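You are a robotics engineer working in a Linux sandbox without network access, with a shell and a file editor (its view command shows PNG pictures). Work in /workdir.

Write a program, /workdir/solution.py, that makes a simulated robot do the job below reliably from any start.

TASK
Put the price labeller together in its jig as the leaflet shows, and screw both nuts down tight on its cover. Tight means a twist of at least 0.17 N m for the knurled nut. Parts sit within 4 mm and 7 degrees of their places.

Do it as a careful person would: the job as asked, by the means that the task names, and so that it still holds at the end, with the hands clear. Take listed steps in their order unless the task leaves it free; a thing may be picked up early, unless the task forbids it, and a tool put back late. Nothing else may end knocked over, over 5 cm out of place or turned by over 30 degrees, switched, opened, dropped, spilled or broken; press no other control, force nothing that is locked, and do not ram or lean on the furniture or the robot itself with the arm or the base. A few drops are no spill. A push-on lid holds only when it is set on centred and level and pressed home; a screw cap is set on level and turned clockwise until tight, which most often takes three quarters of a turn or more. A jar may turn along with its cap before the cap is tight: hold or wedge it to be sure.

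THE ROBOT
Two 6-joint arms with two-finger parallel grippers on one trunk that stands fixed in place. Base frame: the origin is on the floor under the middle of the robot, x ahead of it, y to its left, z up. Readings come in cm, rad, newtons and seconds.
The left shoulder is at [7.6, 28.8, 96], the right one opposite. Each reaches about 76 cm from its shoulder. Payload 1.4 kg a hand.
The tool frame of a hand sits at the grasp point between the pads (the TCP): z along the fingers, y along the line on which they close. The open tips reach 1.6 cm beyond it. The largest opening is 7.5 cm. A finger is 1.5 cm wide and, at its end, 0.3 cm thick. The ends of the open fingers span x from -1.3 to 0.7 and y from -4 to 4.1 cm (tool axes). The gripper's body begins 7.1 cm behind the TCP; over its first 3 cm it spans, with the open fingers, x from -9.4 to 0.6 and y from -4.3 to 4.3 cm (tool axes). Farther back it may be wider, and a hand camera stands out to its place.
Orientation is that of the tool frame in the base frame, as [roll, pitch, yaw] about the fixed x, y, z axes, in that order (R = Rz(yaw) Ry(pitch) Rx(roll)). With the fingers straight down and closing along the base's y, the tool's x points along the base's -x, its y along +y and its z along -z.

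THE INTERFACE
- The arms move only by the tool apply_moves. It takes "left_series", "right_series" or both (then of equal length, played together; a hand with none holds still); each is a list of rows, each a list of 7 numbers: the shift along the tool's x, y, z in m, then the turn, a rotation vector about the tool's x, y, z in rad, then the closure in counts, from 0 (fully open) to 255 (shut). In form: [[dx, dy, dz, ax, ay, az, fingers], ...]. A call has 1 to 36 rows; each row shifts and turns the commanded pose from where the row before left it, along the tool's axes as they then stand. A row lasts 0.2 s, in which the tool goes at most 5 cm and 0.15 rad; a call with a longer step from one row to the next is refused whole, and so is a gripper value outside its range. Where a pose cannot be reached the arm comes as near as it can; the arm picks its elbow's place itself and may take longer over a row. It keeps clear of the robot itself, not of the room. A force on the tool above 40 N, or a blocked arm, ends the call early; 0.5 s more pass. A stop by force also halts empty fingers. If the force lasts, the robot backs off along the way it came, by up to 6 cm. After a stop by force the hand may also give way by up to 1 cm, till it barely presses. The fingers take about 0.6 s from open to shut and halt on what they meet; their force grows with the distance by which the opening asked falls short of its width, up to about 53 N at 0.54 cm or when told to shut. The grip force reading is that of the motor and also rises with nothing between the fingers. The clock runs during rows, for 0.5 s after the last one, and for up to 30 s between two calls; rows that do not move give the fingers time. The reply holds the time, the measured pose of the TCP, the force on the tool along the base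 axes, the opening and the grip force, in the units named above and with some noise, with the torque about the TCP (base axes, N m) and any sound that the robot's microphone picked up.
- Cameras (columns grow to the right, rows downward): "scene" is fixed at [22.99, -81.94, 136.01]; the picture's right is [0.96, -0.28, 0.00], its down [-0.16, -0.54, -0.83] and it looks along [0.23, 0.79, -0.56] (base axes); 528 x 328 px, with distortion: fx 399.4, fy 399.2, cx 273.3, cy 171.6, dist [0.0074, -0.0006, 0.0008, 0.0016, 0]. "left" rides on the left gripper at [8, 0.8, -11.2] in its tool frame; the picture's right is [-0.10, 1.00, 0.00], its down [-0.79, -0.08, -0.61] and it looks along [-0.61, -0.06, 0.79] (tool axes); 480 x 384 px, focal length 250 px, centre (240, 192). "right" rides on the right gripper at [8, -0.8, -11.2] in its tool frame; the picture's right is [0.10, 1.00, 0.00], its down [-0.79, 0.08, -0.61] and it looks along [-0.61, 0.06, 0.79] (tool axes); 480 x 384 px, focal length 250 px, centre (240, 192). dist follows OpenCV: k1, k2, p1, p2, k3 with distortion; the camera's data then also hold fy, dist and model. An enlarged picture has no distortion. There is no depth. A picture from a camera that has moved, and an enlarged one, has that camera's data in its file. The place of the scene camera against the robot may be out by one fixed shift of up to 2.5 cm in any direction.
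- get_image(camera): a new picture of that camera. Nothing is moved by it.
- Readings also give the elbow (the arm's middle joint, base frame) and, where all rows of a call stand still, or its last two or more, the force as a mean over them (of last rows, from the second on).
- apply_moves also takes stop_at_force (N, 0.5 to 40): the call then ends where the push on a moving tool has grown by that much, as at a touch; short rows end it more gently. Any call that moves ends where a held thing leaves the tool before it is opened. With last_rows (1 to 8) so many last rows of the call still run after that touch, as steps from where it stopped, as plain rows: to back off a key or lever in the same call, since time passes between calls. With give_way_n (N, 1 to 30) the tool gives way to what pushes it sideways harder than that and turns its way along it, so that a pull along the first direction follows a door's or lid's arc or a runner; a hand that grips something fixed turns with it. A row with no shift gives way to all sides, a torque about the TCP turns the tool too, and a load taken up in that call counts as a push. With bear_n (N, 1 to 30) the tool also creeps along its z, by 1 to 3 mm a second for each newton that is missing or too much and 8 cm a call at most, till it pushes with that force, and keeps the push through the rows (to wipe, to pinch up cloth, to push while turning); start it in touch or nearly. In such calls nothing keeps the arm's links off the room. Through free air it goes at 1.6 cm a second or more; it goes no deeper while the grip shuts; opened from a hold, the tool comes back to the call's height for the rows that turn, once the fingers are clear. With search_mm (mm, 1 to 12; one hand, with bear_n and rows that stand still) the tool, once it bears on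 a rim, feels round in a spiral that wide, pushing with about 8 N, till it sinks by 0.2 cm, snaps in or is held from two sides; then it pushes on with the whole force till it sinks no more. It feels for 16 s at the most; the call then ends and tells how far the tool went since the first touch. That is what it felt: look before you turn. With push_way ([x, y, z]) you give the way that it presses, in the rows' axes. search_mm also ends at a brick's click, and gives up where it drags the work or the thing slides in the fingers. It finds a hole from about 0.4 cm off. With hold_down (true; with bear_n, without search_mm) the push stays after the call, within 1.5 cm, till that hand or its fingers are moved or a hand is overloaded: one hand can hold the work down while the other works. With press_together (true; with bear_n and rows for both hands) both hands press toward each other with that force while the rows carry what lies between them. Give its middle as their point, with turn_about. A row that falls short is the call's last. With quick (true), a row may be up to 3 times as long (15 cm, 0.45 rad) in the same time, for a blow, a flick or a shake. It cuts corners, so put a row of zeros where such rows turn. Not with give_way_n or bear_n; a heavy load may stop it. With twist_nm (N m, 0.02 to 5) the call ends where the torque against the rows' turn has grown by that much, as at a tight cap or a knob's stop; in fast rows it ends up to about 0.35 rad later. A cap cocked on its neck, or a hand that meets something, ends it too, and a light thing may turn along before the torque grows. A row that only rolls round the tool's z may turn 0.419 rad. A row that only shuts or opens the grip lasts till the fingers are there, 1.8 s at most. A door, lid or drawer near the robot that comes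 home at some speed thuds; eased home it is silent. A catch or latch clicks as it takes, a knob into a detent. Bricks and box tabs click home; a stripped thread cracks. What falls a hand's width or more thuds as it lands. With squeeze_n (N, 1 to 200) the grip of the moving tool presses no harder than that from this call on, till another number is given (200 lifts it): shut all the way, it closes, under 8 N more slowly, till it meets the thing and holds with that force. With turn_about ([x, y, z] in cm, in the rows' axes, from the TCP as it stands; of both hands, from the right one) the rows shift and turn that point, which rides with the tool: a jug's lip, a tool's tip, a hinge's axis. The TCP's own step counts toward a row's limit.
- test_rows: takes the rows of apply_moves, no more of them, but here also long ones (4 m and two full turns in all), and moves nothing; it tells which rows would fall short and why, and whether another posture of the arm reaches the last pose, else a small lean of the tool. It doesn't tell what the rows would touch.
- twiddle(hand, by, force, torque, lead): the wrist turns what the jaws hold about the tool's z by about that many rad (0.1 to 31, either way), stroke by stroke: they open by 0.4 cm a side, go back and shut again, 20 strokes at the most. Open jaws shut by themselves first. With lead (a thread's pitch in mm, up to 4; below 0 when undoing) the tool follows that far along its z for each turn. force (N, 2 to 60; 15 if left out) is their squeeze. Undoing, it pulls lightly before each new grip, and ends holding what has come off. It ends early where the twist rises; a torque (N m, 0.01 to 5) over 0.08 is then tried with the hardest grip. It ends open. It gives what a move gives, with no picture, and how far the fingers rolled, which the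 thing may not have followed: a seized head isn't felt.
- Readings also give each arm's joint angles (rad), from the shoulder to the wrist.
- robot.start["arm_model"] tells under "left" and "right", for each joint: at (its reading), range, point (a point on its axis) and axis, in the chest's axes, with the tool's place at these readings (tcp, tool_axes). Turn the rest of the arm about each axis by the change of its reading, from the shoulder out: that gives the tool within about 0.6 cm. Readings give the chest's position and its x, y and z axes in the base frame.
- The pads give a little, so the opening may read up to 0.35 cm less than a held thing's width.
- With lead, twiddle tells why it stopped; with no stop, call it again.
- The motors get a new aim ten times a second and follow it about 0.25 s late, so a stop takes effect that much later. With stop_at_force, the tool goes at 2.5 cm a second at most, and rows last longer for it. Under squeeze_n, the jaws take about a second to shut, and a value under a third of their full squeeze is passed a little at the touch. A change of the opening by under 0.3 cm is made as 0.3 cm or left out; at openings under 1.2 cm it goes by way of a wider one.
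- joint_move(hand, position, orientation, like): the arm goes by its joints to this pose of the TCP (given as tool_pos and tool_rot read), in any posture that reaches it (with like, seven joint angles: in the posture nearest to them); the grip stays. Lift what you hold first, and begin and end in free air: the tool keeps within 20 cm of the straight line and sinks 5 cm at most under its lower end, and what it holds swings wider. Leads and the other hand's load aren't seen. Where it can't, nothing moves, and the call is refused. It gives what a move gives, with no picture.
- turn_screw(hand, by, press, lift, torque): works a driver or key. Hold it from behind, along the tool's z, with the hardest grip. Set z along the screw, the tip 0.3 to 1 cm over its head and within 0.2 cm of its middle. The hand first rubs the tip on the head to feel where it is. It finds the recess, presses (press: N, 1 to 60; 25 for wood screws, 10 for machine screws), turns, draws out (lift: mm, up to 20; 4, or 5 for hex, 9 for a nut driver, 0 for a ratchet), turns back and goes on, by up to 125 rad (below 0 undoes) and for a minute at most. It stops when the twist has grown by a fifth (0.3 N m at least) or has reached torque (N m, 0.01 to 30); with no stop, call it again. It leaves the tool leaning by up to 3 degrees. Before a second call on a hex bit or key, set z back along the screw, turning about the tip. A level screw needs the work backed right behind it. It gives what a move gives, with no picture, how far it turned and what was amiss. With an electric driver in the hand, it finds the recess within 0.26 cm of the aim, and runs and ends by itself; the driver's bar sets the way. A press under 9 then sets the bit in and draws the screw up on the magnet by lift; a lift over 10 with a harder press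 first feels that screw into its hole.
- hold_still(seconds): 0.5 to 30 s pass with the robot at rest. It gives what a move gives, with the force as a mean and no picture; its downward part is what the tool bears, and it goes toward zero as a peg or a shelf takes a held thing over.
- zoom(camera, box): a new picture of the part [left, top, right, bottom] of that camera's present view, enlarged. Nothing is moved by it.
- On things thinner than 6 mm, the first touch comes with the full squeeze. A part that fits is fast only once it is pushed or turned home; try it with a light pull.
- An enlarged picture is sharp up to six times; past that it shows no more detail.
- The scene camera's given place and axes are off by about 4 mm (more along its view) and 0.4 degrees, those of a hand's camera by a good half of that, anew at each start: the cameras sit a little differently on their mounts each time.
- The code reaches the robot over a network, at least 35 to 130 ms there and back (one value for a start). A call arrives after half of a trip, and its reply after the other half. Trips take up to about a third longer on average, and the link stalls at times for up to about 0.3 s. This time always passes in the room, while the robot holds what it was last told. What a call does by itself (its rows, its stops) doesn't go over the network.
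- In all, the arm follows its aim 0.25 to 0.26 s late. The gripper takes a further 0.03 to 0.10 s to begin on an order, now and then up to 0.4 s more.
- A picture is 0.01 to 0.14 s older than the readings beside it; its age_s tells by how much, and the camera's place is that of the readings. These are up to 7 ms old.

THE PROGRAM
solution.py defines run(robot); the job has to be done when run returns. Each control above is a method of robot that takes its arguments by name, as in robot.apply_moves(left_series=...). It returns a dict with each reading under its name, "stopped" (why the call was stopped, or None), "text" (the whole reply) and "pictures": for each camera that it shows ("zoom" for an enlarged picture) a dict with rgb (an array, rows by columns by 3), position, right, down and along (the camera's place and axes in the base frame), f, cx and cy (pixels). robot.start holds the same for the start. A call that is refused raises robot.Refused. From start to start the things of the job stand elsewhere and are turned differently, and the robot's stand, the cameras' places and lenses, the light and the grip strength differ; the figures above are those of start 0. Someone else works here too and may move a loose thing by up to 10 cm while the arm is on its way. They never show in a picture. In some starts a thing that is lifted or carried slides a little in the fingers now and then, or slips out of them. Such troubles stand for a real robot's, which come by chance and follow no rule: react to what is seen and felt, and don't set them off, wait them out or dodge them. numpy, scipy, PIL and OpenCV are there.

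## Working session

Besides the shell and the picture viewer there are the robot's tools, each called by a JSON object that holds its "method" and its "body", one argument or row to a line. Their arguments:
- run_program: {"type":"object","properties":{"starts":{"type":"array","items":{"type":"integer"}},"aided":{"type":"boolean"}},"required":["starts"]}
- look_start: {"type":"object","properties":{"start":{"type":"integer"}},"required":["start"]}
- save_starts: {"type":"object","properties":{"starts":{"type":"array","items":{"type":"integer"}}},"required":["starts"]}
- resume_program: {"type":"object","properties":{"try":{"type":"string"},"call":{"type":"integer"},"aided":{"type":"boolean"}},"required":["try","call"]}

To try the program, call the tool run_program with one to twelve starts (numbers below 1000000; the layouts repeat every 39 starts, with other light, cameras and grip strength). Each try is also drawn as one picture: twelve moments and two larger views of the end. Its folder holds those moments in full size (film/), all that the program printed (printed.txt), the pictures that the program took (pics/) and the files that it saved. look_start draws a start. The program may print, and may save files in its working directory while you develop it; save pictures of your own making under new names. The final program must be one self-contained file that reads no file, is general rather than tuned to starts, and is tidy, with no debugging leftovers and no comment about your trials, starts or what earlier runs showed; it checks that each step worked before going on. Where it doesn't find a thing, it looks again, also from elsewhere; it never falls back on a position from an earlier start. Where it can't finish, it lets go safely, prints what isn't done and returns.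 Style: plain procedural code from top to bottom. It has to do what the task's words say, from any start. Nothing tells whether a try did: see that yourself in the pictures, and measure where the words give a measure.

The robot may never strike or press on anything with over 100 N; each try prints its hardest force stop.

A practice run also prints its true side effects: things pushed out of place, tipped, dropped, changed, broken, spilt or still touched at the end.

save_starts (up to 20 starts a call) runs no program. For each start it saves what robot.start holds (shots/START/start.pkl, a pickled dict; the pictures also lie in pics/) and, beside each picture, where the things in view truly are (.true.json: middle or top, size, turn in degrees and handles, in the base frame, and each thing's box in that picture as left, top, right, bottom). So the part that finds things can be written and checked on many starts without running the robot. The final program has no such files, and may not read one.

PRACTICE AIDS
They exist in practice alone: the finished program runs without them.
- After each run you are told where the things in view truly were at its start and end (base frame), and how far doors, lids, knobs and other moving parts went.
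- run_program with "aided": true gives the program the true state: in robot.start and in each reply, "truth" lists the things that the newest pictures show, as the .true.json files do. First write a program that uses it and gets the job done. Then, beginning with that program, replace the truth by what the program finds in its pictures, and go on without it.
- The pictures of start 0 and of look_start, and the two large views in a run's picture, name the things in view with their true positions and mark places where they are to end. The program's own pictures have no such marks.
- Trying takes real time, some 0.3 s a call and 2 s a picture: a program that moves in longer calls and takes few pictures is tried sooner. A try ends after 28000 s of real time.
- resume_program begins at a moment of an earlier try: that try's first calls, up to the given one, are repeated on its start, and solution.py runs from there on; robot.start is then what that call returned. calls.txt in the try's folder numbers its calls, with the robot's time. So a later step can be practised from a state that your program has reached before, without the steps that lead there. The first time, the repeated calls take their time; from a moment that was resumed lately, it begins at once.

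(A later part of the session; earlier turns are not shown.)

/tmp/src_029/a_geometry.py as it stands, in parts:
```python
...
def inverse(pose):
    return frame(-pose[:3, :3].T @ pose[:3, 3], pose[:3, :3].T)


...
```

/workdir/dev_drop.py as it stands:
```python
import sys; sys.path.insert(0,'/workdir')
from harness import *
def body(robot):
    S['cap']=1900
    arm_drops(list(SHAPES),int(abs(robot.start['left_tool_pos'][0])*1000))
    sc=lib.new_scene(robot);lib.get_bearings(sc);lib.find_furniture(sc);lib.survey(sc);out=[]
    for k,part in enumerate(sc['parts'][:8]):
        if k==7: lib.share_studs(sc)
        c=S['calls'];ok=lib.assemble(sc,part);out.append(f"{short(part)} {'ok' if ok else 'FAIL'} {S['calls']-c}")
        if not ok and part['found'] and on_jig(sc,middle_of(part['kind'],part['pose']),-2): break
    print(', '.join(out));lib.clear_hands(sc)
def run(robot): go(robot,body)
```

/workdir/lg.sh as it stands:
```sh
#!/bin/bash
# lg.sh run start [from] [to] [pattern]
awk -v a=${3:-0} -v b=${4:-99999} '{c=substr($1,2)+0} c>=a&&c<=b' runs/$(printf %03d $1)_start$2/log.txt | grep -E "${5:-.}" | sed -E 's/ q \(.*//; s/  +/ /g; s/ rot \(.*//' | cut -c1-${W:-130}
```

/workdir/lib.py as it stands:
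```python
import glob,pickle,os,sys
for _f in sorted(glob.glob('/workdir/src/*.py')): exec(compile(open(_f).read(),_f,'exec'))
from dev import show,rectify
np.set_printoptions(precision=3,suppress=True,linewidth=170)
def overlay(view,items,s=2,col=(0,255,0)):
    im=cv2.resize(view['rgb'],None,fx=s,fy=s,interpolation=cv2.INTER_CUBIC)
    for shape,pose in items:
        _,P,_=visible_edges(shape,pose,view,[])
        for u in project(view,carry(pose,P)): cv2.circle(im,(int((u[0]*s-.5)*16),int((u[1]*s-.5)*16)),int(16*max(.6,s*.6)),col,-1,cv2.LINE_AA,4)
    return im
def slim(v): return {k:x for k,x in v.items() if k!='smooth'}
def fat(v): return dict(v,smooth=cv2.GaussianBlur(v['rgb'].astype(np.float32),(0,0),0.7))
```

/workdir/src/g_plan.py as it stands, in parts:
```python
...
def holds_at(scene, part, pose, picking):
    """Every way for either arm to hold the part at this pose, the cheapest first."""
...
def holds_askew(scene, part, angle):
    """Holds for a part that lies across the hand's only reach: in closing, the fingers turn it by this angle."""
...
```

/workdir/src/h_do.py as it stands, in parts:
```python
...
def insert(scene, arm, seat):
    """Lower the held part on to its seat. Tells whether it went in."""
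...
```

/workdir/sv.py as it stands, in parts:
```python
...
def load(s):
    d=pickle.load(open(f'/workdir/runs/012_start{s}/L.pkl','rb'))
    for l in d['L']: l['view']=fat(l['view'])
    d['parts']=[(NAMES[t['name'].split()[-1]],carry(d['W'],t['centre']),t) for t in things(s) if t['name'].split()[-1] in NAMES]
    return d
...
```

```bash
cd /workdir; P='PLAN|DROP|LOCATED|TAKE|STOP|DONE|FAILED|LIFTS|insert False|hand_over|NONE'; echo == 3; W=110 ./lg.sh 33 3 160 1900 "$P" | head -90
```

```text
== 3
[163] PLAN head left cost 1.4 pitch 21 open 3.5 seat
[177] DROP head (1.0,13.6,8.0) y-19 T6
[442] LOCATED head False [('(2.2,17.7,1.2)', 133)]
[743] FAILED head (-5.9,60.8,47.1) t=1424
[743] PLAN roller left cost 0.2 pitch 7 open 2.7 seat
[755] DROP roller (-4.2,19.1,8.7) y-21 T1
[769] LOCATED roller True [('(-5.7,23.3,1.8)', 0)]
[769] PLAN roller left cost 0.2 pitch 7 open 2.7 seat
[805] LOCATED roller True [('(-2.1,9.7,2.7)', 0)]
[805] DONE roller (-0.3,0.2,-0.6) t=1519
[805] PLAN wheel left cost 1.0 pitch 42 open 3.8 seat
[819] DROP wheel (15.6,25.6,8.3) y-6 T1
[833] LOCATED wheel True [('(15.7,29.9,1.0)', 0)]
[833] PLAN wheel left cost 0.8 pitch 35 open 3.8 seat
[864] LOCATED wheel True [('(-2.0,5.6,2.7)', 0)]
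[864] DONE wheel (0.2,-0.3,-0.2) t=1612
[864] PLAN lever left cost 1.5 pitch 28 open 2.3 seat
[876] DROP lever (-16.2,28.2,9.1) y160 T13
[890] LOCATED lever True [('(-19.0,31.0,0.7)', 90)]
[890] PLAN lever left cost 3.1 pitch 6 open 2.6 via (-18.4,4.3,13.0) y-45 T37
[917] hand_over True
[926] LOCATED lever True [('(-17.2,2.5,1.0)', 0)]
[926] PLAN lever right cost 0.1 pitch 7 open 2.3 seat
[961] LOCATED lever True [('(-2.8,-4.3,2.7)', 0)]
[961] DONE lever (1.0,0.3,-0.3) t=1790
[961] PLAN spring left cost 2.7 pitch 21 open 2.4 seat
[974] DROP spring (1.8,-4.8,8.3) y2 T22
[992] LOCATED spring True [('(2.8,-0.7,3.3)', 39)]
[992] PLAN spring left cost 4.1 pitch 18 open 2.4 seat
[997] TAKE FAILED spring w 2.41/1.20
[1008] LOCATED spring True [('(2.8,-0.7,3.3)', 39)]
[1008] PLAN spring none
[1014] LOCATED spring True [('(2.8,-0.7,3.3)', 39)]
[1014] PLAN spring right cost 2.3 pitch 38 open 2.4 seat
[1055] LOCATED spring True [('(2.3,-5.0,3.3)', 0)]
[1055] DONE spring (1.5,3.3,-3.6) t=2026
[1055] PLAN roll right cost 0.6 pitch 28 open 6.8 seat
[1068] DROP roll (0.8,3.6,7.7) y32 T0
[1103] LOCATED roll True [('(0.3,7.6,4.4)', 23)]
[1103] PLAN roll left cost 0.8 pitch 13 open 6.8 seat
[1140] LOCATED roll True [('(2.2,2.0,2.8)', 0)]
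[1140] DONE roll (0.1,-0.8,-0.2) t=2167
[1140] PLAN cover right cost 1.1 pitch 21 open 6.2 seat
[1152] DROP cover (0.8,-4.3,7.9) y-10 T1
[1477] LOCATED cover False [('(3.5,-8.3,5.2)', 30)]
[1829] FAILED cover (3.8,-46.3,34.1) t=3526
[1829] PLAN nut right cost 1.2 pitch 35 open 3.6 seat
[1840] TAKE FAILED nut w 3.64/2.36
[1846] LOCATED nut True [('(-0.6,-16.3,0.6)', 0), ('(-8.9,-19.4,1.2)', 42)]
[1846] PLAN nut right cost 1.3 pitch 35 open 3.6 seat
[1858] DROP nut (3.8,-5.4,9.0) y12 T1
```

```bash
cd /workdir && P='PLAN|DROP|LOCATED|TAKE|STOP|DONE|FAILED|LIFTS|insert False|hand_over|NONE'; echo == 6; W=110 ./lg.sh 33 6 160 1700 "$P" | head -70
```

```text
== 6
[165] PLAN head left cost 0.9 pitch 7 open 4.7 seat
[177] DROP head (1.9,21.8,8.8) y77 T2
[433] LOCATED head False [('(3.6,29.9,1.8)', 164)]
[713] FAILED head (5.2,141.4,62.1) t=1342
[713] PLAN roller right cost 0.2 pitch 14 open 2.7 seat
[718] sight roller 0.01 NONE
[720] sight roller 0.00 NONE
[722] sight roller 0.00 NONE
[722] TAKE FAILED roller w 2.69/1.50
[733] LOCATED roller True [('(10.0,2.4,1.0)', 0)]
[733] PLAN roller right cost 0.3 pitch 14 open 2.7 seat
[745] DROP roller (1.7,7.9,7.9) y29 T1
[773] LOCATED roller True [('(14.6,3.5,0.7)', 90)]
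[773] PLAN roller left cost 3.4 pitch 42 open 3.2 via (4.0,26.0,3.1) y-115 T23
[1040] LOCATED roller False [('(18.2,35.9,8.8)', 90)]
[1314] FAILED roller (66.1,168.1,3.8) t=2410
[1314] PLAN wheel right cost 0.1 pitch 7 open 3.8 seat
[1327] DROP wheel (-4.4,6.5,8.0) y27 T0
[1343] LOCATED wheel True [('(-8.2,9.1,8.5)', 1)]
[1343] PLAN wheel right cost 0.0 pitch 7 open 3.8 seat
[1378] LOCATED wheel True [('(-2.8,5.4,2.7)', 180)]
[1378] DONE wheel (0.4,0.2,-0.2) t=2520
[1378] PLAN lever left cost 1.1 pitch 28 open 2.3 seat
[1390] DROP lever (3.7,20.1,10.3) y2 T1
[1404] LOCATED lever True [('(2.8,25.2,1.5)', 90)]
[1404] PLAN lever left cost 1.9 pitch 7 open 3.1 via (-9.3,9.1,13.0) y-45 T37
[1431] hand_over True
[1440] LOCATED lever True [('(-14.4,6.0,1.0)', 0)]
[1440] PLAN lever right cost 0.1 pitch 7 open 2.3 seat
[1487] LOCATED lever True [('(-3.9,-4.7,2.7)', 0)]
[1487] DONE lever (0.3,-0.4,-0.4) t=2711
[1487] PLAN spring left cost 2.4 pitch 21 open 2.4 seat
[1500] DROP spring (13.7,20.8,8.3) y93 T4
[1514] LOCATED spring True [('(15.9,22.5,0.6)', 59)]
[1514] PLAN spring none
[1518] LOCATED spring True [('(15.9,22.5,0.6)', 59)]
[1518] PLAN spring none
[1522] LOCATED spring True [('(15.9,22.5,0.6)', 59)]
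[1522] PLAN spring none
[1526] LOCATED spring True [('(15.9,22.5,0.6)', 59)]
[1526] PLAN spring none
[1530] LOCATED spring True [('(15.9,22.5,0.6)', 59)]
[1530] PLAN spring none
[1534] LOCATED spring True [('(15.9,22.5,0.6)', 59)]
[1534] PLAN spring none
[1538] LOCATED spring True [('(15.9,22.5,0.6)', 59)]
[1538] PLAN spring none
[1542] LOCATED spring True [('(15.9,22.5,0.6)', 59)]
[1542] FAILED spring (148.5,278.3,-26.5) t=2921
[1542] PLAN roll left cost 0.6 pitch 18 open 6.8 seat
[1555] DROP roll (3.1,3.5,8.0) y-28 T1
[1633] LOCATED roll True [('(10.0,7.8,2.8)', 90)]
[1633] PLAN roll right cost 1.7 pitch 42 open 6.8 via (-14.0,-0.0,1.6) y101 T9
[1654] LOCATED roll True [('(-14.3,-0.1,1.8)', 163)]
[1654] PLAN roll left cost 0.7 pitch 13 open 6.8 seat
[1687] LOCATED roll True [('(1.4,1.8,2.8)', 180)]
[1687] DONE roll (0.6,-0.6,0.1) t=3210
[1687] PLAN cover right cost 0.9 pitch 7 open 6.2 seat
[1699] DROP cover (0.8,-19.1,8.7) y44 T4
```

```bash
cd /workdir && P='PLAN|DROP|LOCATED|TAKE|STOP|DONE|FAILED|LIFTS|insert False|hand_over|NONE'; echo == 8; W=110 ./lg.sh 33 8 290 900 "$P" | head -12; echo == 4;  W=110 ./lg.sh 33 4 380 900 "$P" | head -40; echo == 6;  W=110 ./lg.sh 33 6 745 830 | grep -v "approach\|jig " | head -40
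```

```text
== 8
[302] LOCATED roller True [('(-3.2,9.3,2.7)', 0)]
[302] DONE roller (0.2,0.3,-0.5) t=523
[302] PLAN wheel left cost 0.3 pitch 14 open 3.8 seat
[314] DROP wheel (0.4,11.8,8.5) y-15 T0
[330] LOCATED wheel True [('(3.2,16.7,1.2)', 90)]
[330] PLAN wheel left cost 2.4 pitch 14 open 3.2 via (-20.0,14.0,2.5) y52 T23
[607] LOCATED wheel False [('(-0.0,10.7,9.2)', 90)]
[863] FAILED wheel (-172.6,86.5,-0.6) t=1610
[863] PLAN lever right cost 0.1 pitch 7 open 2.3 seat
[877] DROP lever (-4.0,-4.2,8.4) y-1 T0
[893] LOCATED lever True [('(-12.6,-0.8,0.7)', 90)]
[893] PLAN lever right cost 2.0 pitch 4 open 3.1 via (-8.6,9.0,13.0) y60 T37
== 4
[382] LOCATED wheel True [('(-1.5,4.6,2.7)', 0)]
[382] DONE wheel (0.4,0.4,-0.3) t=661
[382] PLAN lever left cost 0.1 pitch 7 open 2.3 seat
[394] DROP lever (7.7,34.7,8.7) y72 T1
[627] LOCATED lever True [('(7.3,36.5,2.0)', 60)]
[627] PLAN lever left cost 2.0 pitch 6 open 3.1 via (-8.1,-1.6,13.0) y-136 T54
[635] TAKE FAILED lever w 3.19/1.94
[646] LOCATED lever True [('(7.3,36.5,2.0)', 60)]
[646] PLAN lever right cost 1.9 pitch 13 open 3.1 via (-8.1,-1.6,13.0) y149 T54
[651] sight lever 0.22 NONE
[653] sight lever 0.36 NONE
[655] sight lever 0.53 NONE
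[655] TAKE FAILED lever w 3.19/1.94
[662] LOCATED lever True [('(7.3,36.5,2.0)', 60)]
[662] PLAN lever right cost 2.3 pitch 21 open 3.1 via (-2.1,-1.7,13.0) y-106 T37
[667] sight lever 0.52 NONE
[669] sight lever 0.40 NONE
[671] sight lever 0.33 NONE
[671] TAKE FAILED lever w 3.19/1.94
[815] LOCATED lever True [('(7.3,36.5,2.0)', 60)]
[815] PLAN lever left cost 3.6 pitch 35 open 3.1 via (-2.1,-1.7,13.0) y89 T37
[844] hand_over True
[853] LOCATED lever True [('(-12.7,9.6,1.0)', 0)]
[853] PLAN lever left cost 0.4 pitch 0 open 2.3 seat
[888] LOCATED lever True [('(-2.6,-5.5,2.7)', 0)]
[888] DONE lever (0.7,-0.4,-1.0) t=1827
[888] PLAN spring left cost 1.5 pitch 14 open 2.4 seat
== 6
[745] DROP roller (1.7,7.9,7.9) y29 T1
[746] relax (0.3,-0.1,-1.6) F (1.8,1.1,1.4)
[755] identify ink roller 0.00 (1.6,7.8,7.4) y-138 T8
[767] identify ink roller 0.14 (11.6,2.5,4.9) y-34 T20
[773] identify ink roller 0.86 (15.1,3.5,0.4) y-115 T90
[773] SEARCH roller True
[773] LOCATED roller True [('(14.6,3.5,0.7)', 90)]
[773] PLAN roller left cost 3.4 pitch 42 open 3.2 via (4.0,26.0,3.1) y-115 T23
[778] sight roller 0.99 (-0.6,-0.7,-1.2) deg(-0.2,0.1,-0.1)
[783] move z9.3 (-1.5,1.2,-2.6) F (-0.3,0.4,-0.8) w1.99
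[783] pick roller True w 1.99/2.00
[784] sight roller 0.97 (-3.1,-0.3,-1.6) deg(-0.1,-0.3,0.0)
[787] move z3.6 (-0.0,1.0,-0.9) F (-0.4,0.6,0.9) w1.99
[788] relax (0.1,0.1,0.0) F (0.7,0.2,-0.1)
[790] move z4.2 (0.2,0.1,-1.1) F (0.8,0.8,-0.8) w2.69
[791] move z9.3 (-1.2,0.2,-1.4) F (0.7,-0.6,-2.0) w2.69
[796] identify ink roller 0.00 (4.0,26.1,3.0) y-115 T23
[802] identify ink roller 0.00 (12.8,21.6,1.5) y157 T88
[814] identify ink roller 0.00 (6.4,36.3,1.9) y-0 T87
[820] identify ink roller 0.00 (-11.0,12.6,1.2) y-61 T89
```

```bash
cd /workdir && cat vv.py; ./lg.sh 33 3 176 260 'identify' | head; ./lg.sh 33 6 176 300 'identify' | head;  ./lg.sh 33 3 1150 1300 'identify' | head; python3 - <<'EOF'
import pickle
for s,a,b in ((3,177,215),(6,177,215),(3,1152,1190)):
    V=pickle.load(open(f'/workdir/runs/033_start{s}/V.pkl','rb'))
    print(s,[v['call'] for v in V if a<v['call']<b])
EOF
```

```text
"""vv.py [-s scale] [-n] run:start:call ... -> /tmp/a.png"""
from lib import *
from PIL import Image
_C={}
def V(run,s):
    if (run,s) not in _C: _C[run,s]=pickle.load(open(f'/workdir/runs/{int(run):03d}_start{s}/V.pkl','rb'))
    return _C[run,s]
def getv(run,s,c):
    e=min(V(run,s),key=lambda e:abs(e['call']-c));v=fat(e['view']);rgb=v['rgb']
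    vv,u=np.mgrid[4:rgb.shape[0]:8,4:rgb.shape[1]:8];rays=np.c_[(np.c_[u.ravel(),vv.ravel()]-v['centre'])/v['f'],np.ones(u.size)]
    cov=hidden(carry(v['pose'],25*rays),v['pose'][:3,3],v['blockers'],grow=.25);v['free']=cv2.resize((~cov).reshape(u.shape).astype(np.float32),rgb.shape[1::-1])
    return e,v
if __name__=='__main__':
    A=sys.argv[1:];sc=.7;no=False;ims=[]
    if A[0]=='-s': sc=float(A[1]);A=A[2:]
    if A[0]=='-n': no=True;A=A[1:]
    for a in A:
        run,s,cs=a.split(':')
        for c in cs.split(','):
            e,v=getv(run,s,int(c))
            im=overlay(v,[] if no else [(CASE if f[0]=='case' else SHAPES[f[0]],f[1]) for f in e['fits']],sc)
            im=cv2.resize(im,(int(480*sc),int(384*sc)));cv2.putText(im,f"{s}:{e['call']}",(3,14),0,.5,(255,255,0),1);ims.append(im)
    n=min(len(ims),int(1400/480/sc));ims+=[ims[0]*0]*(-len(ims)%n)
    Image.fromarray(np.vstack([np.hstack(ims[i:i+n]) for i in range(0,len(ims),n)])).save('/tmp/a.png')
[187] identify print head 0.45 (-0.7,15.4,8.0) y89 T105
[193] identify print head 0.43 (0.9,19.4,2.4) y-95 T81
[251] identify print head 0.39 (0.5,18.6,4.3) y176 T75
[258] identify print head 0.22 (2.8,-12.5,2.6) y-121 T93
[185] identify print head 0.06 (1.6,20.2,9.6) y180 T173
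[197] identify print head 0.36 (1.0,12.8,1.8) y110 T90
[251] identify print head 0.25 (3.8,31.4,1.5) y159 T96
[256] identify print head 0.36 (-25.5,2.5,1.3) y90 T92
[260] identify print head 0.29 (-24.7,-4.7,2.0) y149 T109
[267] identify print head 0.40 (-5.8,8.8,2.5) y-90 T93
[276] identify print head 0.15 (0.1,-12.0,2.7) y-65 T106
[1162] identify cover 0.39 (-1.9,-2.8,8.4) y-5 T6
[1170] identify cover 0.48 (0.5,-0.4,2.7) y1 T8
[1176] identify cover 0.36 (3.5,-8.5,2.3) y-26 T9
[1182] identify cover 0.31 (0.9,0.3,1.8) y10 T1
[1192] identify cover 0.51 (0.2,0.0,3.5) y-0 T2
[1255] identify cover 0.50 (-2.2,-1.7,6.4) y0 T3
[1262] identify cover 0.33 (-0.3,9.2,2.2) y-174 T6
[1269] identify cover 0.33 (0.7,-7.0,1.6) y-7 T3
[1276] identify cover 0.41 (-0.3,1.1,4.2) y2 T3
[1285] identify cover 0.34 (3.6,0.2,2.5) y-176 T4
3 [183, 184, 186, 187, 189, 191, 193, 195, 197, 199, 201, 203, 206, 208, 210, 213]
6 [183, 185, 187, 189, 191, 193, 194, 196, 197, 199, 201, 203, 205, 207, 210, 213]
3 [1158, 1159, 1161, 1162, 1164, 1166, 1167, 1169, 1170, 1172, 1173, 1175, 1176, 1178, 1179, 1181, 1182, 1184, 1186, 1188, 1189]
```

```bash
cd /workdir && export OMP_NUM_THREADS=1 OPENBLAS_NUM_THREADS=1; python3 vv.py -s 0.7 -n 33:3:191,193,1173,1175 33:6:189,784,793,795 33:4:625,627,651,669 && ./lg.sh 33 8 330 360 | grep -v "approach\|jig "; python3 - <<'EOF'
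import pickle
for s,n,a,b in ((6,'ink roller',780,1050),(8,'feed wheel',330,620)):
    V=pickle.load(open(f'/workdir/runs/033_start{s}/V.pkl','rb'));last=None
    for v in V:
        t=[(x['centre'],x['yaw'],x['tilt']) for x in v['truth'] or [] if x['name']==n]
        if a<v['call']<b and t and t!=last: print(s,v['call'],v['hand'],t,v['tool'][:3,3].round(1));last=t
EOF
```

```text
[330] identify feed wheel 0.90 (3.9,16.9,1.3) y112 T89
[330] SEARCH wheel True
[330] LOCATED wheel True [('(3.2,16.7,1.2)', 90)]
[330] PLAN wheel left cost 2.4 pitch 14 open 3.2 via (-20.0,14.0,2.5) y52 T23
[334] sight wheel 0.99 (-0.8,-0.3,-0.4) deg(0.5,0.2,0.6)
[338] move z9.3 (-0.1,1.2,-2.2) F (0.1,0.8,-1.2) w1.98
[338] pick wheel True w 1.98/2.00
[339] sight wheel 0.98 (-0.8,-0.1,-2.0) deg(-0.2,0.2,0.0)
[342] move z2.9 (1.8,-0.3,0.4) F (-0.3,0.4,0.2) w1.98
[343] relax (-0.1,-0.0,0.2) F (0.9,-0.6,0.2)
[345] move z3.7 (-0.6,-0.3,0.5) F (-0.9,-0.1,0.6) w2.70
[346] move z9.3 (-1.5,1.1,-0.0) F (1.5,0.3,-1.0) w2.70
[351] identify feed wheel 0.00 (-19.8,14.1,2.7) y62 T17
[359] identify feed wheel 0.00 (-10.0,21.5,1.9) y2 T87
6 784 left [([55.8, -5.5, 82.0], -26.0, 90)] [55.6 -5.3 83. ]
6 794 left [([45.9, 15.4, 84.7], -64.0, 89)] [46.4 15.2 85.9]
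6 796 left [([44.1, 16.7, 84.6], 16.0, 90)] [44.3 16.8 85.8]
6 798 left [([41.8, 18.1, 95.3], -17.0, 90)] [42.4 18.1 96.5]
6 800 left [([53.9, 13.3, 83.3], 43.0, 91)] [54.3 13.4 84.4]
6 802 left [([54.0, 13.3, 82.6], -30.0, 90)] [54.3 13.1 83.7]
6 804 left [([45.6, 14.5, 94.5], -21.0, 91)] [45.9 14.4 95.6]
6 806 left [([35.2, 11.5, 95.2], -7.0, 90)] [35.6 11.5 96.3]
6 808 left [([46.6, 27.2, 95.2], 22.0, 91)] [47.  27.4 96.3]
6 810 left [([36.4, 29.1, 95.4], -1.0, 90)] [37.  29.1 96.5]
6 812 left [([48.7, 28.9, 83.0], 38.0, 91)] [49.2 29.1 84.1]
6 814 left [([46.5, 28.8, 82.7], -41.0, 90)] [46.8 28.7 83.8]
6 816 left [([26.6, 12.3, 95.2], -63.0, 90)] [27.1 12.  96.4]
6 818 left [([29.8, 2.3, 82.8], -92.0, 90)] [30.1  2.  84.1]
6 820 left [([28.9, 4.0, 82.7], -13.0, 90)] [29.2  4.1 84. ]
6 822 left [([55.2, 15.8, 93.2], -15.0, 90)] [55.3 15.9 94.3]
6 824 left [([38.8, 1.9, 95.9], -66.0, 90)] [39.2  1.8 97.2]
6 826 left [([34.1, -1.1, 97.4], -20.0, 90)] [34.3 -1.1 98.6]
6 828 left [([28.2, 28.9, 95.5], -2.0, 90)] [28.9 29.  96.6]
6 830 left [([36.6, 29.1, 83.2], 60.0, 91)] [36.9 29.3 84.3]
6 832 left [([36.1, 28.4, 82.9], -14.0, 90)] [36.5 28.3 84. ]
6 834 left [([56.0, 29.1, 93.6], -1.0, 91)] [56.2 29.1 94.7]
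6 837 right [([24.5, 43.2, 98.7], 29.0, 91)] [43.9 -9.1 96.2]
6 839 right [([24.5, 43.2, 98.7], 30.0, 91)] [26.8 -6.3 96.7]
6 843 right [([24.5, 43.2, 98.6], 30.0, 91)] [ 37.5 -16.   97.8]
6 849 right [([24.4, 43.2, 98.6], 30.0, 91)] [ 36.6 -29.   96.9]
6 872 left [([48.1, 8.6, 83.0], -70.0, 90)] [48.6  8.1 84.2]
6 874 left [([46.6, 9.7, 82.7], 9.0, 90)] [46.9  9.8 83.9]
6 877 right [([24.7, 43.2, 98.6], 30.0, 91)] [51.5 -8.6 88.1]
6 882 left [([59.8, 31.5, 83.2], 43.0, 91)] [60.  31.2 84.3]
6 884 left [([59.6, 31.9, 82.6], -17.0, 91)] [59.8 32.  83.7]
6 886 left [([42.3, 16.4, 95.2], 17.0, 91)] [42.7 16.4 96.3]
6 888 left [([44.9, 13.4, 94.9], -9.0, 91)] [45.3 13.3 96. ]
6 890 left [([35.2, 12.2, 95.1], -18.0, 90)] [35.7 12.1 96.3]
6 892 left [([46.3, 28.1, 95.2], 11.0, 91)] [46.7 28.2 96.3]
6 894 left [([38.5, 30.4, 95.4], 78.0, 90)] [38.8 30.8 96.5]
6 896 left [([41.6, 36.7, 82.9], -32.0, 91)] [42.2 36.4 84.1]
6 898 left [([39.6, 36.8, 83.1], 47.0, 91)] [39.8 36.8 84.2]
6 900 left [([26.6, 12.2, 95.4], -5.0, 90)] [27.2 12.2 96.5]
6 902 left [([36.5, 10.3, 83.2], 29.0, 91)] [37.  10.5 84.4]
6 904 left [([35.8, 10.0, 82.9], -44.0, 90)] [36.1  9.9 84.1]
6 906 left [([54.7, 13.6, 93.2], -4.0, 91)] [54.8 13.8 94.4]
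6 908 left [([33.9, -2.8, 95.4], -9.0, 90)] [34.2 -2.8 96.7]
6 910 left [([31.2, -6.3, 96.5], 15.0, 91)] [31.3 -6.3 97.8]
6 912 left [([28.2, 29.2, 95.5], 9.0, 90)] [28.8 29.3 96.5]
6 914 left [([56.1, 23.8, 93.2], 34.0, 91)] [56.3 23.5 94.3]
6 917 right [([24.6, 43.2, 98.7], 30.0, 90)] [ 48.6 -15.4  95.2]
6 919 right [([24.5, 43.2, 98.7], 30.0, 90)] [26.6 -6.1 96.7]
6 927 right [([24.5, 43.2, 98.6], 30.0, 90)] [ 27.2 -12.9  96.7]
6 946 left [([37.3, 30.9, 83.1], 40.0, 91)] [37.8 30.9 84.2]
6 948 left [([34.9, 30.2, 82.8], -39.0, 91)] [35.2 30.2 84. ]
6 950 left [([47.1, 5.5, 83.1], -75.0, 90)] [47.5  5.1 84.3]
6 952 left [([45.7, 6.4, 82.7], 5.0, 90)] [45.9  6.5 83.9]
6 955 right [([24.6, 43.1, 98.7], 29.0, 90)] [ 46.4 -14.8  86.1]
6 962 left [([42.8, 20.0, 95.5], -51.0, 90)] [43.3 19.7 96.6]
6 964 left [([51.6, 7.5, 83.3], 15.0, 90)] [51.9  7.4 84.5]
6 966 left [([50.9, 7.9, 82.7], -66.0, 90)] [51.3  8.1 83.9]
6 968 left [([45.7, 15.2, 94.4], -33.0, 90)] [46.1 15.2 95.6]
6 970 left [([35.2, 12.0, 95.3], -18.0, 90)] [35.7 11.9 96.5]
6 972 left [([46.3, 29.9, 95.3], -12.0, 90)] [46.7 30.  96.4]
6 974 left [([38.2, 27.8, 95.5], -81.0, 90)] [38.6 27.3 96.6]
6 976 left [([39.1, 18.5, 83.2], -62.0, 90)] [39.5 18.1 84.3]
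6 978 left [([37.1, 19.6, 82.8], 17.0, 90)] [37.3 19.7 84. ]
6 980 left [([26.7, 12.2, 95.4], -74.0, 90)] [27.1 11.9 96.6]
6 982 left [([57.5, 21.9, 92.5], -50.0, 90)] [57.7 22.1 93.6]
6 984 left [([39.7, 3.4, 95.5], -77.0, 90)] [40.   3.4 96.7]
6 986 left [([42.9, 6.0, 96.7], -101.0, 90)] [43.4  6.2 97.9]
6 988 left [([28.0, 28.4, 95.6], -14.0, 91)] [28.7 28.4 96.7]
6 990 left [([56.0, 30.8, 93.9], -12.0, 90)] [56.2 30.9 95. ]
6 993 right [([24.5, 43.1, 98.8], 30.0, 91)] [43.1 -5.7 96.2]
6 1022 left [([36.0, 27.4, 83.3], 57.0, 91)] [36.3 27.4 84.4]
6 1024 left [([35.5, 26.2, 83.0], -17.0, 90)] [35.9 26.1 84.2]
6 1026 left [([30.4, 2.7, 82.9], -9.0, 90)] [30.8  2.6 84.1]
6 1028 left [([28.5, 4.0, 82.8], -89.0, 90)] [28.8  4.  84.1]
6 1031 right [([24.4, 42.9, 98.5], 30.0, 91)] [ 44.8 -15.3  85.8]
6 1038 left [([59.5, 25.1, 83.3], 62.0, 91)] [59.6 24.7 84.4]
6 1040 left [([59.6, 26.8, 82.8], -14.0, 90)] [59.8 26.9 83.9]
6 1043 right [([24.5, 42.9, 98.7], 30.0, 91)] [ 36.6 -10.   96.5]
6 1048 left [([38.7, 1.8, 96.4], -66.0, 90)] [39.   1.7 97.6]
8 334 left [([49.8, 7.8, 75.2], -157.0, 90)] [50.3  8.  79. ]
8 339 left [([49.8, 7.9, 82.2], -152.0, 91)] [50.3  8.  83.1]
8 349 left [([26.0, 3.2, 84.4], 85.0, 90)] [26.5  3.  85.5]
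8 351 left [([25.1, 5.1, 84.5], 164.0, 90)] [25.6  5.3 85.5]
8 353 left [([28.0, 4.8, 91.2], -8.0, 90)] [28.9  4.9 92.3]
8 355 left [([28.0, 11.6, 95.6], 57.0, 90)] [28.8 11.8 96.6]
8 357 left [([36.8, 12.1, 84.0], -150.0, 90)] [37.5 12.3 85. ]
8 359 left [([36.3, 11.8, 83.6], 139.0, 90)] [36.8 11.8 84.6]
8 362 right [([24.5, 42.9, 98.7], -155.0, 89)] [29.7 -5.1 97. ]
8 365 left [([38.8, 13.3, 95.4], 152.0, 90)] [39.4 13.3 96.3]
8 368 right [([24.7, 43.0, 98.8], -153.0, 90)] [ 31.1 -13.4  96.9]
8 371 left [([38.9, -1.6, 96.0], 163.0, 90)] [39.3 -1.5 97. ]
8 373 left [([46.2, 7.4, 95.6], 88.0, 90)] [46.9  7.9 96.5]
8 375 left [([28.1, 28.7, 95.6], 82.0, 89)] [28.8 28.8 96.6]
8 377 left [([37.5, 28.7, 83.7], -149.0, 90)] [38.3 28.9 84.7]
8 379 left [([35.3, 28.5, 83.5], 135.0, 90)] [35.7 28.7 84.5]
8 382 right [([24.6, 42.7, 98.6], -159.0, 89)] [ 43.6 -15.2  98.4]
8 387 left [([39.5, 29.2, 95.5], 175.0, 89)] [40.2 29.2 96.5]
8 390 right [([24.7, 43.0, 98.7], -153.0, 90)] [49.  -8.7 96.2]
8 393 left [([48.8, 14.8, 94.6], 160.0, 90)] [49.2 14.8 95.5]
8 396 right [([24.7, 43.1, 98.7], -154.0, 90)] [ 48.7 -14.2  96.2]
8 403 left [([50.3, 26.9, 94.9], -160.0, 90)] [50.8 26.8 95.9]
8 405 left [([58.9, 16.3, 92.5], 166.0, 90)] [59.  16.3 93.4]
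8 408 right [([24.7, 43.0, 98.8], -153.0, 90)] [ 50.8 -27.7  96.2]
8 411 left [([58.3, 29.5, 92.3], 179.0, 90)] [58.5 29.5 93.3]
8 414 right [([24.7, 43.1, 98.7], -154.0, 90)] [ 30.1 -47.3  96.9]
8 418 right [([24.6, 43.1, 98.7], -154.0, 90)] [ 59.6 -31.   94.5]
8 425 left [([52.4, 26.8, 83.5], 129.0, 90)] [53.  26.8 84.6]
8 427 left [([50.4, 27.4, 83.3], -149.0, 90)] [50.8 27.5 84.3]
8 429 left [([51.2, 7.4, 83.9], -145.0, 90)] [51.7  7.3 84.9]
8 431 left [([50.9, 6.9, 83.5], 142.0, 90)] [51.4  6.9 84.5]
8 433 left [([62.4, 29.7, 82.8], -139.0, 90)] [62.7 29.6 83.8]
8 435 left [([62.6, 32.1, 83.2], 161.0, 90)] [62.8 32.5 84.2]
8 437 left [([26.4, 4.9, 95.6], 56.0, 90)] [27.1  5.  96.6]
8 439 left [([34.2, 3.0, 83.7], 93.0, 90)] [34.9  2.8 84.8]
8 441 left [([33.1, 4.8, 83.5], 173.0, 90)] [33.5  4.8 84.6]
8 443 left [([27.8, 12.0, 95.4], -50.0, 90)] [28.6 12.1 96.4]
8 446 right [([24.6, 42.9, 98.8], -155.0, 89)] [29.5 -5.  97. ]
8 449 left [([38.4, 10.6, 95.3], -173.0, 90)] [38.9 10.6 96.3]
8 452 right [([24.7, 43.1, 98.8], -152.0, 90)] [ 30.1 -11.4  96.9]
8 455 left [([35.1, -7.3, 94.0], -162.0, 90)] [35.2 -7.4 95. ]
8 457 left [([34.0, -7.8, 94.4], -162.0, 91)] [34.1 -7.9 95.5]
8 459 left [([28.0, 28.9, 95.7], 3.0, 90)] [28.7 29.1 96.7]
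8 462 right [([24.5, 43.0, 98.7], -154.0, 90)] [ 44.  -17.9  98.1]
8 467 left [([39.6, 28.5, 95.6], -174.0, 89)] [40.3 28.5 96.6]
8 470 right [([24.8, 43.1, 98.8], -154.0, 90)] [ 53.4 -15.   95.2]
8 473 left [([48.7, 10.1, 94.5], -166.0, 90)] [49.1 10.1 95.5]
8 476 right [([24.6, 43.0, 98.8], -154.0, 90)] [ 52.9 -19.5  95.9]
8 483 left [([49.7, 25.0, 94.5], -148.0, 90)] [50.1 24.9 95.5]
8 485 left [([58.6, 14.0, 92.7], 177.0, 90)] [58.7 13.9 93.7]
8 488 right [([24.8, 43.0, 98.8], -153.0, 90)] [ 51.2 -33.6  96.3]
8 491 left [([59.3, 22.2, 91.9], -147.0, 90)] [59.4 21.9 92.8]
8 494 right [([24.8, 43.1, 98.7], -153.0, 90)] [ 30.1 -46.9  97. ]
8 502 right [([24.7, 43.1, 98.7], -153.0, 90)] [ 58.8 -49.1  93.7]
8 505 left [([36.5, 11.3, 83.7], -149.0, 90)] [37.1 11.3 84.7]
8 507 left [([35.9, 10.6, 83.5], 137.0, 90)] [36.4 10.6 84.5]
8 509 left [([37.7, 30.4, 83.5], -151.0, 89)] [38.4 30.7 84.5]
8 511 left [([35.0, 30.1, 83.6], 138.0, 89)] [35.5 30.2 84.6]
8 513 left [([55.2, 29.3, 83.7], 133.0, 90)] [55.9 29.3 84.7]
8 515 left [([53.8, 29.1, 83.2], -146.0, 90)] [54.2 29.1 84.3]
8 517 left [([52.4, 11.3, 83.8], -140.0, 90)] [52.9 11.2 84.8]
8 519 left [([52.1, 10.8, 83.3], 146.0, 90)] [52.6 10.7 84.4]
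8 521 left [([26.4, 5.0, 95.5], 43.0, 90)] [27.1  5.1 96.6]
8 523 left [([36.0, 4.6, 83.7], 176.0, 90)] [36.8  4.7 84.7]
8 525 left [([34.3, 5.9, 83.5], 99.0, 90)] [34.8  6.1 84.5]
8 527 left [([27.8, 11.7, 95.5], 17.0, 90)] [28.6 11.9 96.5]
8 530 right [([24.7, 42.9, 98.8], -155.0, 89)] [31.1 -5.5 97. ]
8 533 left [([40.7, 15.4, 95.3], 118.0, 90)] [41.3 15.4 96.3]
8 536 right [([24.7, 43.1, 98.8], -156.0, 89)] [ 31.1 -13.   96.9]
8 539 left [([47.5, 7.8, 94.0], 83.0, 90)] [48.1  8.1 94.9]
8 541 left [([47.7, 8.5, 94.6], 83.0, 90)] [48.4  9.1 95.5]
8 543 left [([28.0, 28.9, 95.6], 47.0, 89)] [28.7 29.  96.6]
8 546 right [([24.5, 42.9, 98.6], -154.0, 90)] [ 45.2 -18.8 103.3]
8 551 left [([39.9, 29.8, 95.5], 164.0, 90)] [40.5 29.8 96.4]
8 554 right [([24.9, 43.0, 98.7], -155.0, 90)] [46.9 -5.  95.9]
8 557 left [([49.6, 16.1, 94.4], 149.0, 90)] [50.1 16.2 95.4]
8 560 right [([24.8, 43.0, 98.6], -156.0, 89)] [ 48.4 -12.9  96.2]
8 567 left [([49.8, 30.5, 94.8], 167.0, 90)] [50.3 30.5 95.8]
8 569 left [([60.7, 23.9, 90.7], 131.0, 90)] [61.  24.2 91.5]
8 572 right [([24.7, 42.8, 98.6], -158.0, 89)] [ 51.4 -26.6  96.2]
8 575 left [([58.5, 31.6, 92.3], 167.0, 89)] [58.7 31.6 93.2]
8 578 right [([24.8, 42.9, 98.7], -157.0, 89)] [ 30.  -47.5  97. ]
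8 589 left [([61.2, 26.9, 83.6], 142.0, 90)] [61.7 27.  84.7]
8 591 left [([61.2, 25.1, 83.4], -151.0, 89)] [61.5 24.9 84.4]
8 593 left [([46.9, 5.5, 83.1], -148.0, 90)] [47.5  5.4 84.2]
8 596 left [([46.0, 4.7, 83.2], 137.0, 90)] [46.5  4.6 84.3]
8 599 left [([37.0, 26.9, 83.2], -150.0, 90)] [37.7 27.2 84.3]
8 601 left [([34.8, 26.9, 83.5], 132.0, 89)] [35.3 27.1 84.5]
8 603 left [([47.4, 1.4, 83.8], 100.0, 90)] [48.   1.4 84.8]
8 606 left [([46.6, 1.7, 83.2], -180.0, 90)] [46.9  1.7 84.2]
8 610 right [([24.8, 43.0, 98.7], -152.0, 90)] [41.8 -9.4 96.7]
8 615 left [([39.0, -1.7, 96.0], 161.0, 89)] [39.4 -1.6 97. ]
8 618 right [([24.7, 43.1, 98.6], -152.0, 90)] [ 42.2 -15.7 100.1]
```

View /tmp/a.png

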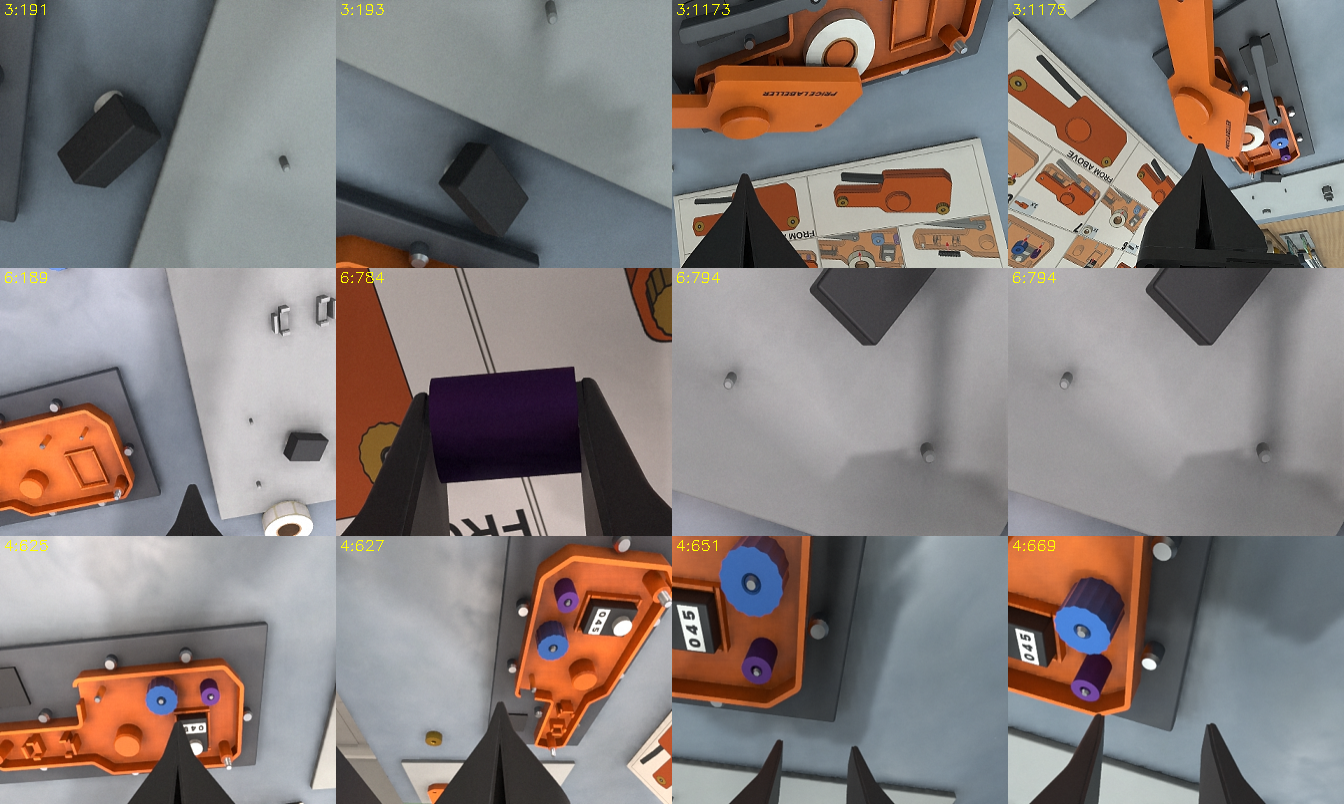

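```bash
cd /workdir && export OMP_NUM_THREADS=1 OPENBLAS_NUM_THREADS=1; ./lg.sh 33 4 394 816 'identify' | awk '{printf "%s %s %s %s %s; ",$1,$4,$5,$6,$7}'; echo; python3 vv.py -s 0.7 -n 33:4:402,404,406,408,813,815 33:6:1512,1514; cat > /tmp/t.py <<'EOF'
import sys; sys.path.insert(0,'/workdir')
from lib import *
sc=pickle.load(open('/workdir/runs/033_start6/scene_5.pkl','rb'))
p=sc['parts'][4];J=inverse(sc['jig'])
print((J@p['pose']).round(2),(J@sc['leaflet']['pose']).round(2))
for b in (.6,.3,.1,0):
    sc['leaflet']['berth']=b
    print(b,len(holds_at(sc,p,p['pose'],True)),[len(holds_askew(sc,p,a)) for a in (.25,.5,.7,.9)])
EOF
python3 /tmp/t.py
```

```text
[402] 0.37 (6.7,34.9,7.5) y-158 T92; [408] 0.61 (5.8,37.4,2.5) y62 T112; [412] 0.48 (12.4,30.1,1.7) y145 T101; [416] 0.44 (9.2,36.8,2.2) y-114 T109; [420] 0.55 (17.5,50.0,1.1) y-83 T32; [426] 0.58 (5.8,37.6,1.5) y-131 T96; [430] 0.63 (18.2,50.6,1.1) y-84 T21; [438] 0.34 (8.3,19.7,0.9) y-100 T117; [442] 0.29 (6.6,20.6,2.0) y-84 T13; [452] 0.53 (-10.6,46.3,1.0) y110 T81; [456] 0.44 (-15.9,46.6,-0.3) y-114 T103; [464] 0.44 (-4.0,19.9,0.5) y120 T78; [472] 0.76 (-6.2,3.3,2.4) y163 T108; [480] 0.45 (4.6,-7.4,2.5) y29 T80; [487] 0.61 (-7.8,7.1,3.6) y68 T88; [493] 0.58 (-1.1,13.1,1.8) y48 T104; [502] 0.33 (17.3,-11.0,1.0) y28 T62; [512] 0.45 (17.8,-15.0,0.5) y-171 T24; [530] 0.25 (-13.2,-29.4,1.3) y99 T5; [534] 0.30 (-3.5,-20.5,0.4) y-80 T15; [538] 0.35 (-1.6,-30.1,1.5) y73 T103; [544] 0.48 (14.1,-44.1,3.7) y-115 T99; [554] 0.53 (1.6,-42.3,0.6) y99 T61; [559] 0.44 (5.3,44.4,3.6) y167 T89; [563] 0.53 (-2.8,41.7,1.8) y24 T93; [568] 0.31 (17.1,-6.1,0.3) y-155 T63; [575] 0.56 (5.9,37.6,1.6) y-53 T83; [579] 0.28 (18.8,22.7,1.8) y129 T20; [583] 0.46 (-24.7,13.4,3.0) y-136 T83; [587] 0.45 (17.0,49.6,2.1) y-59 T87; [595] 0.49 (5.8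,37.2,1.9) y-3 T90; [601] 0.40 (14.1,14.3,0.3) y-172 T32; [605] 0.39 (13.1,22.2,3.2) y-12 T80; [615] 0.56 (-4.0,41.9,0.9) y104 T72; [627] 0.77 (-6.6,6.9,5.0) y10 T104; [646] 0.63 (-5.9,7.0,5.0) y5 T94; [662] 0.74 (-6.8,6.7,4.5) y162 T104; [678] 0.74 (-6.2,5.1,3.0) y154 T103; [684] 0.58 (-5.9,8.2,1.1) y157 T104; [694] 0.78 (-6.3,4.6,2.5) y-164 T72; [702] 0.47 (4.6,-7.2,2.5) y-28 T100; [709] 0.68 (-0.4,13.0,1.1) y54 T99; [727] 0.73 (-7.1,5.5,4.6) y159 T107; [734] 0.39 (17.9,-9.0,-0.4) y-167 T8; [738] 0.40 (17.7,-6.6,-0.3) y12 T6; [745] 0.43 (-3.8,19.8,0.7) y119 T78; [749] 0.42 (1.6,19.8,1.0) y102 T60; [751] 0.62 (-25.3,11.4,1.8) y-5 T60; [758] 0.45 (17.4,-14.0,2.6) y14 T74; [765] 0.36 (7.8,19.8,0.9) y102 T63; [769] 0.36 (12.5,21.6,1.0) y152 T99; [778] 0.29 (0.4,-30.4,1.1) y97 T4; [782] 0.27 (-12.5,-29.9,2.9) y-83 T10; [786] 0.32 (-8.6,-30.1,1.2) y-81 T5; [790] 0.32 (-8.5,-30.2,1.2) y-84 T5; [797] 0.61 (5.8,37.2,2.0) y-86 T65; [803] 0.43 (-15.8,47.0,-0.4) y102 T58; [815] 0.83 (5.9,37.4,2.2) y92 T61; 
[[ 0.21  0.98 -0.   16.4 ]
 [-0.98  0.21 -0.   22.36]
 [-0.    0.    1.    0.  ]
 [ 0.    0.    0.    1.  ]] [[ 1.    0.    0.   16.77]
 [-0.    1.    0.    0.95]
 [-0.   -0.    1.   -0.02]
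 [ 0.    0.    0.    1.  ]]
0.6 0 [0, 0, 0, 0]
0.3 0 [0, 0, 0, 0]
0.1 20 [0, 8, 9, 0]
0 32 [0, 8, 9, 2]
```

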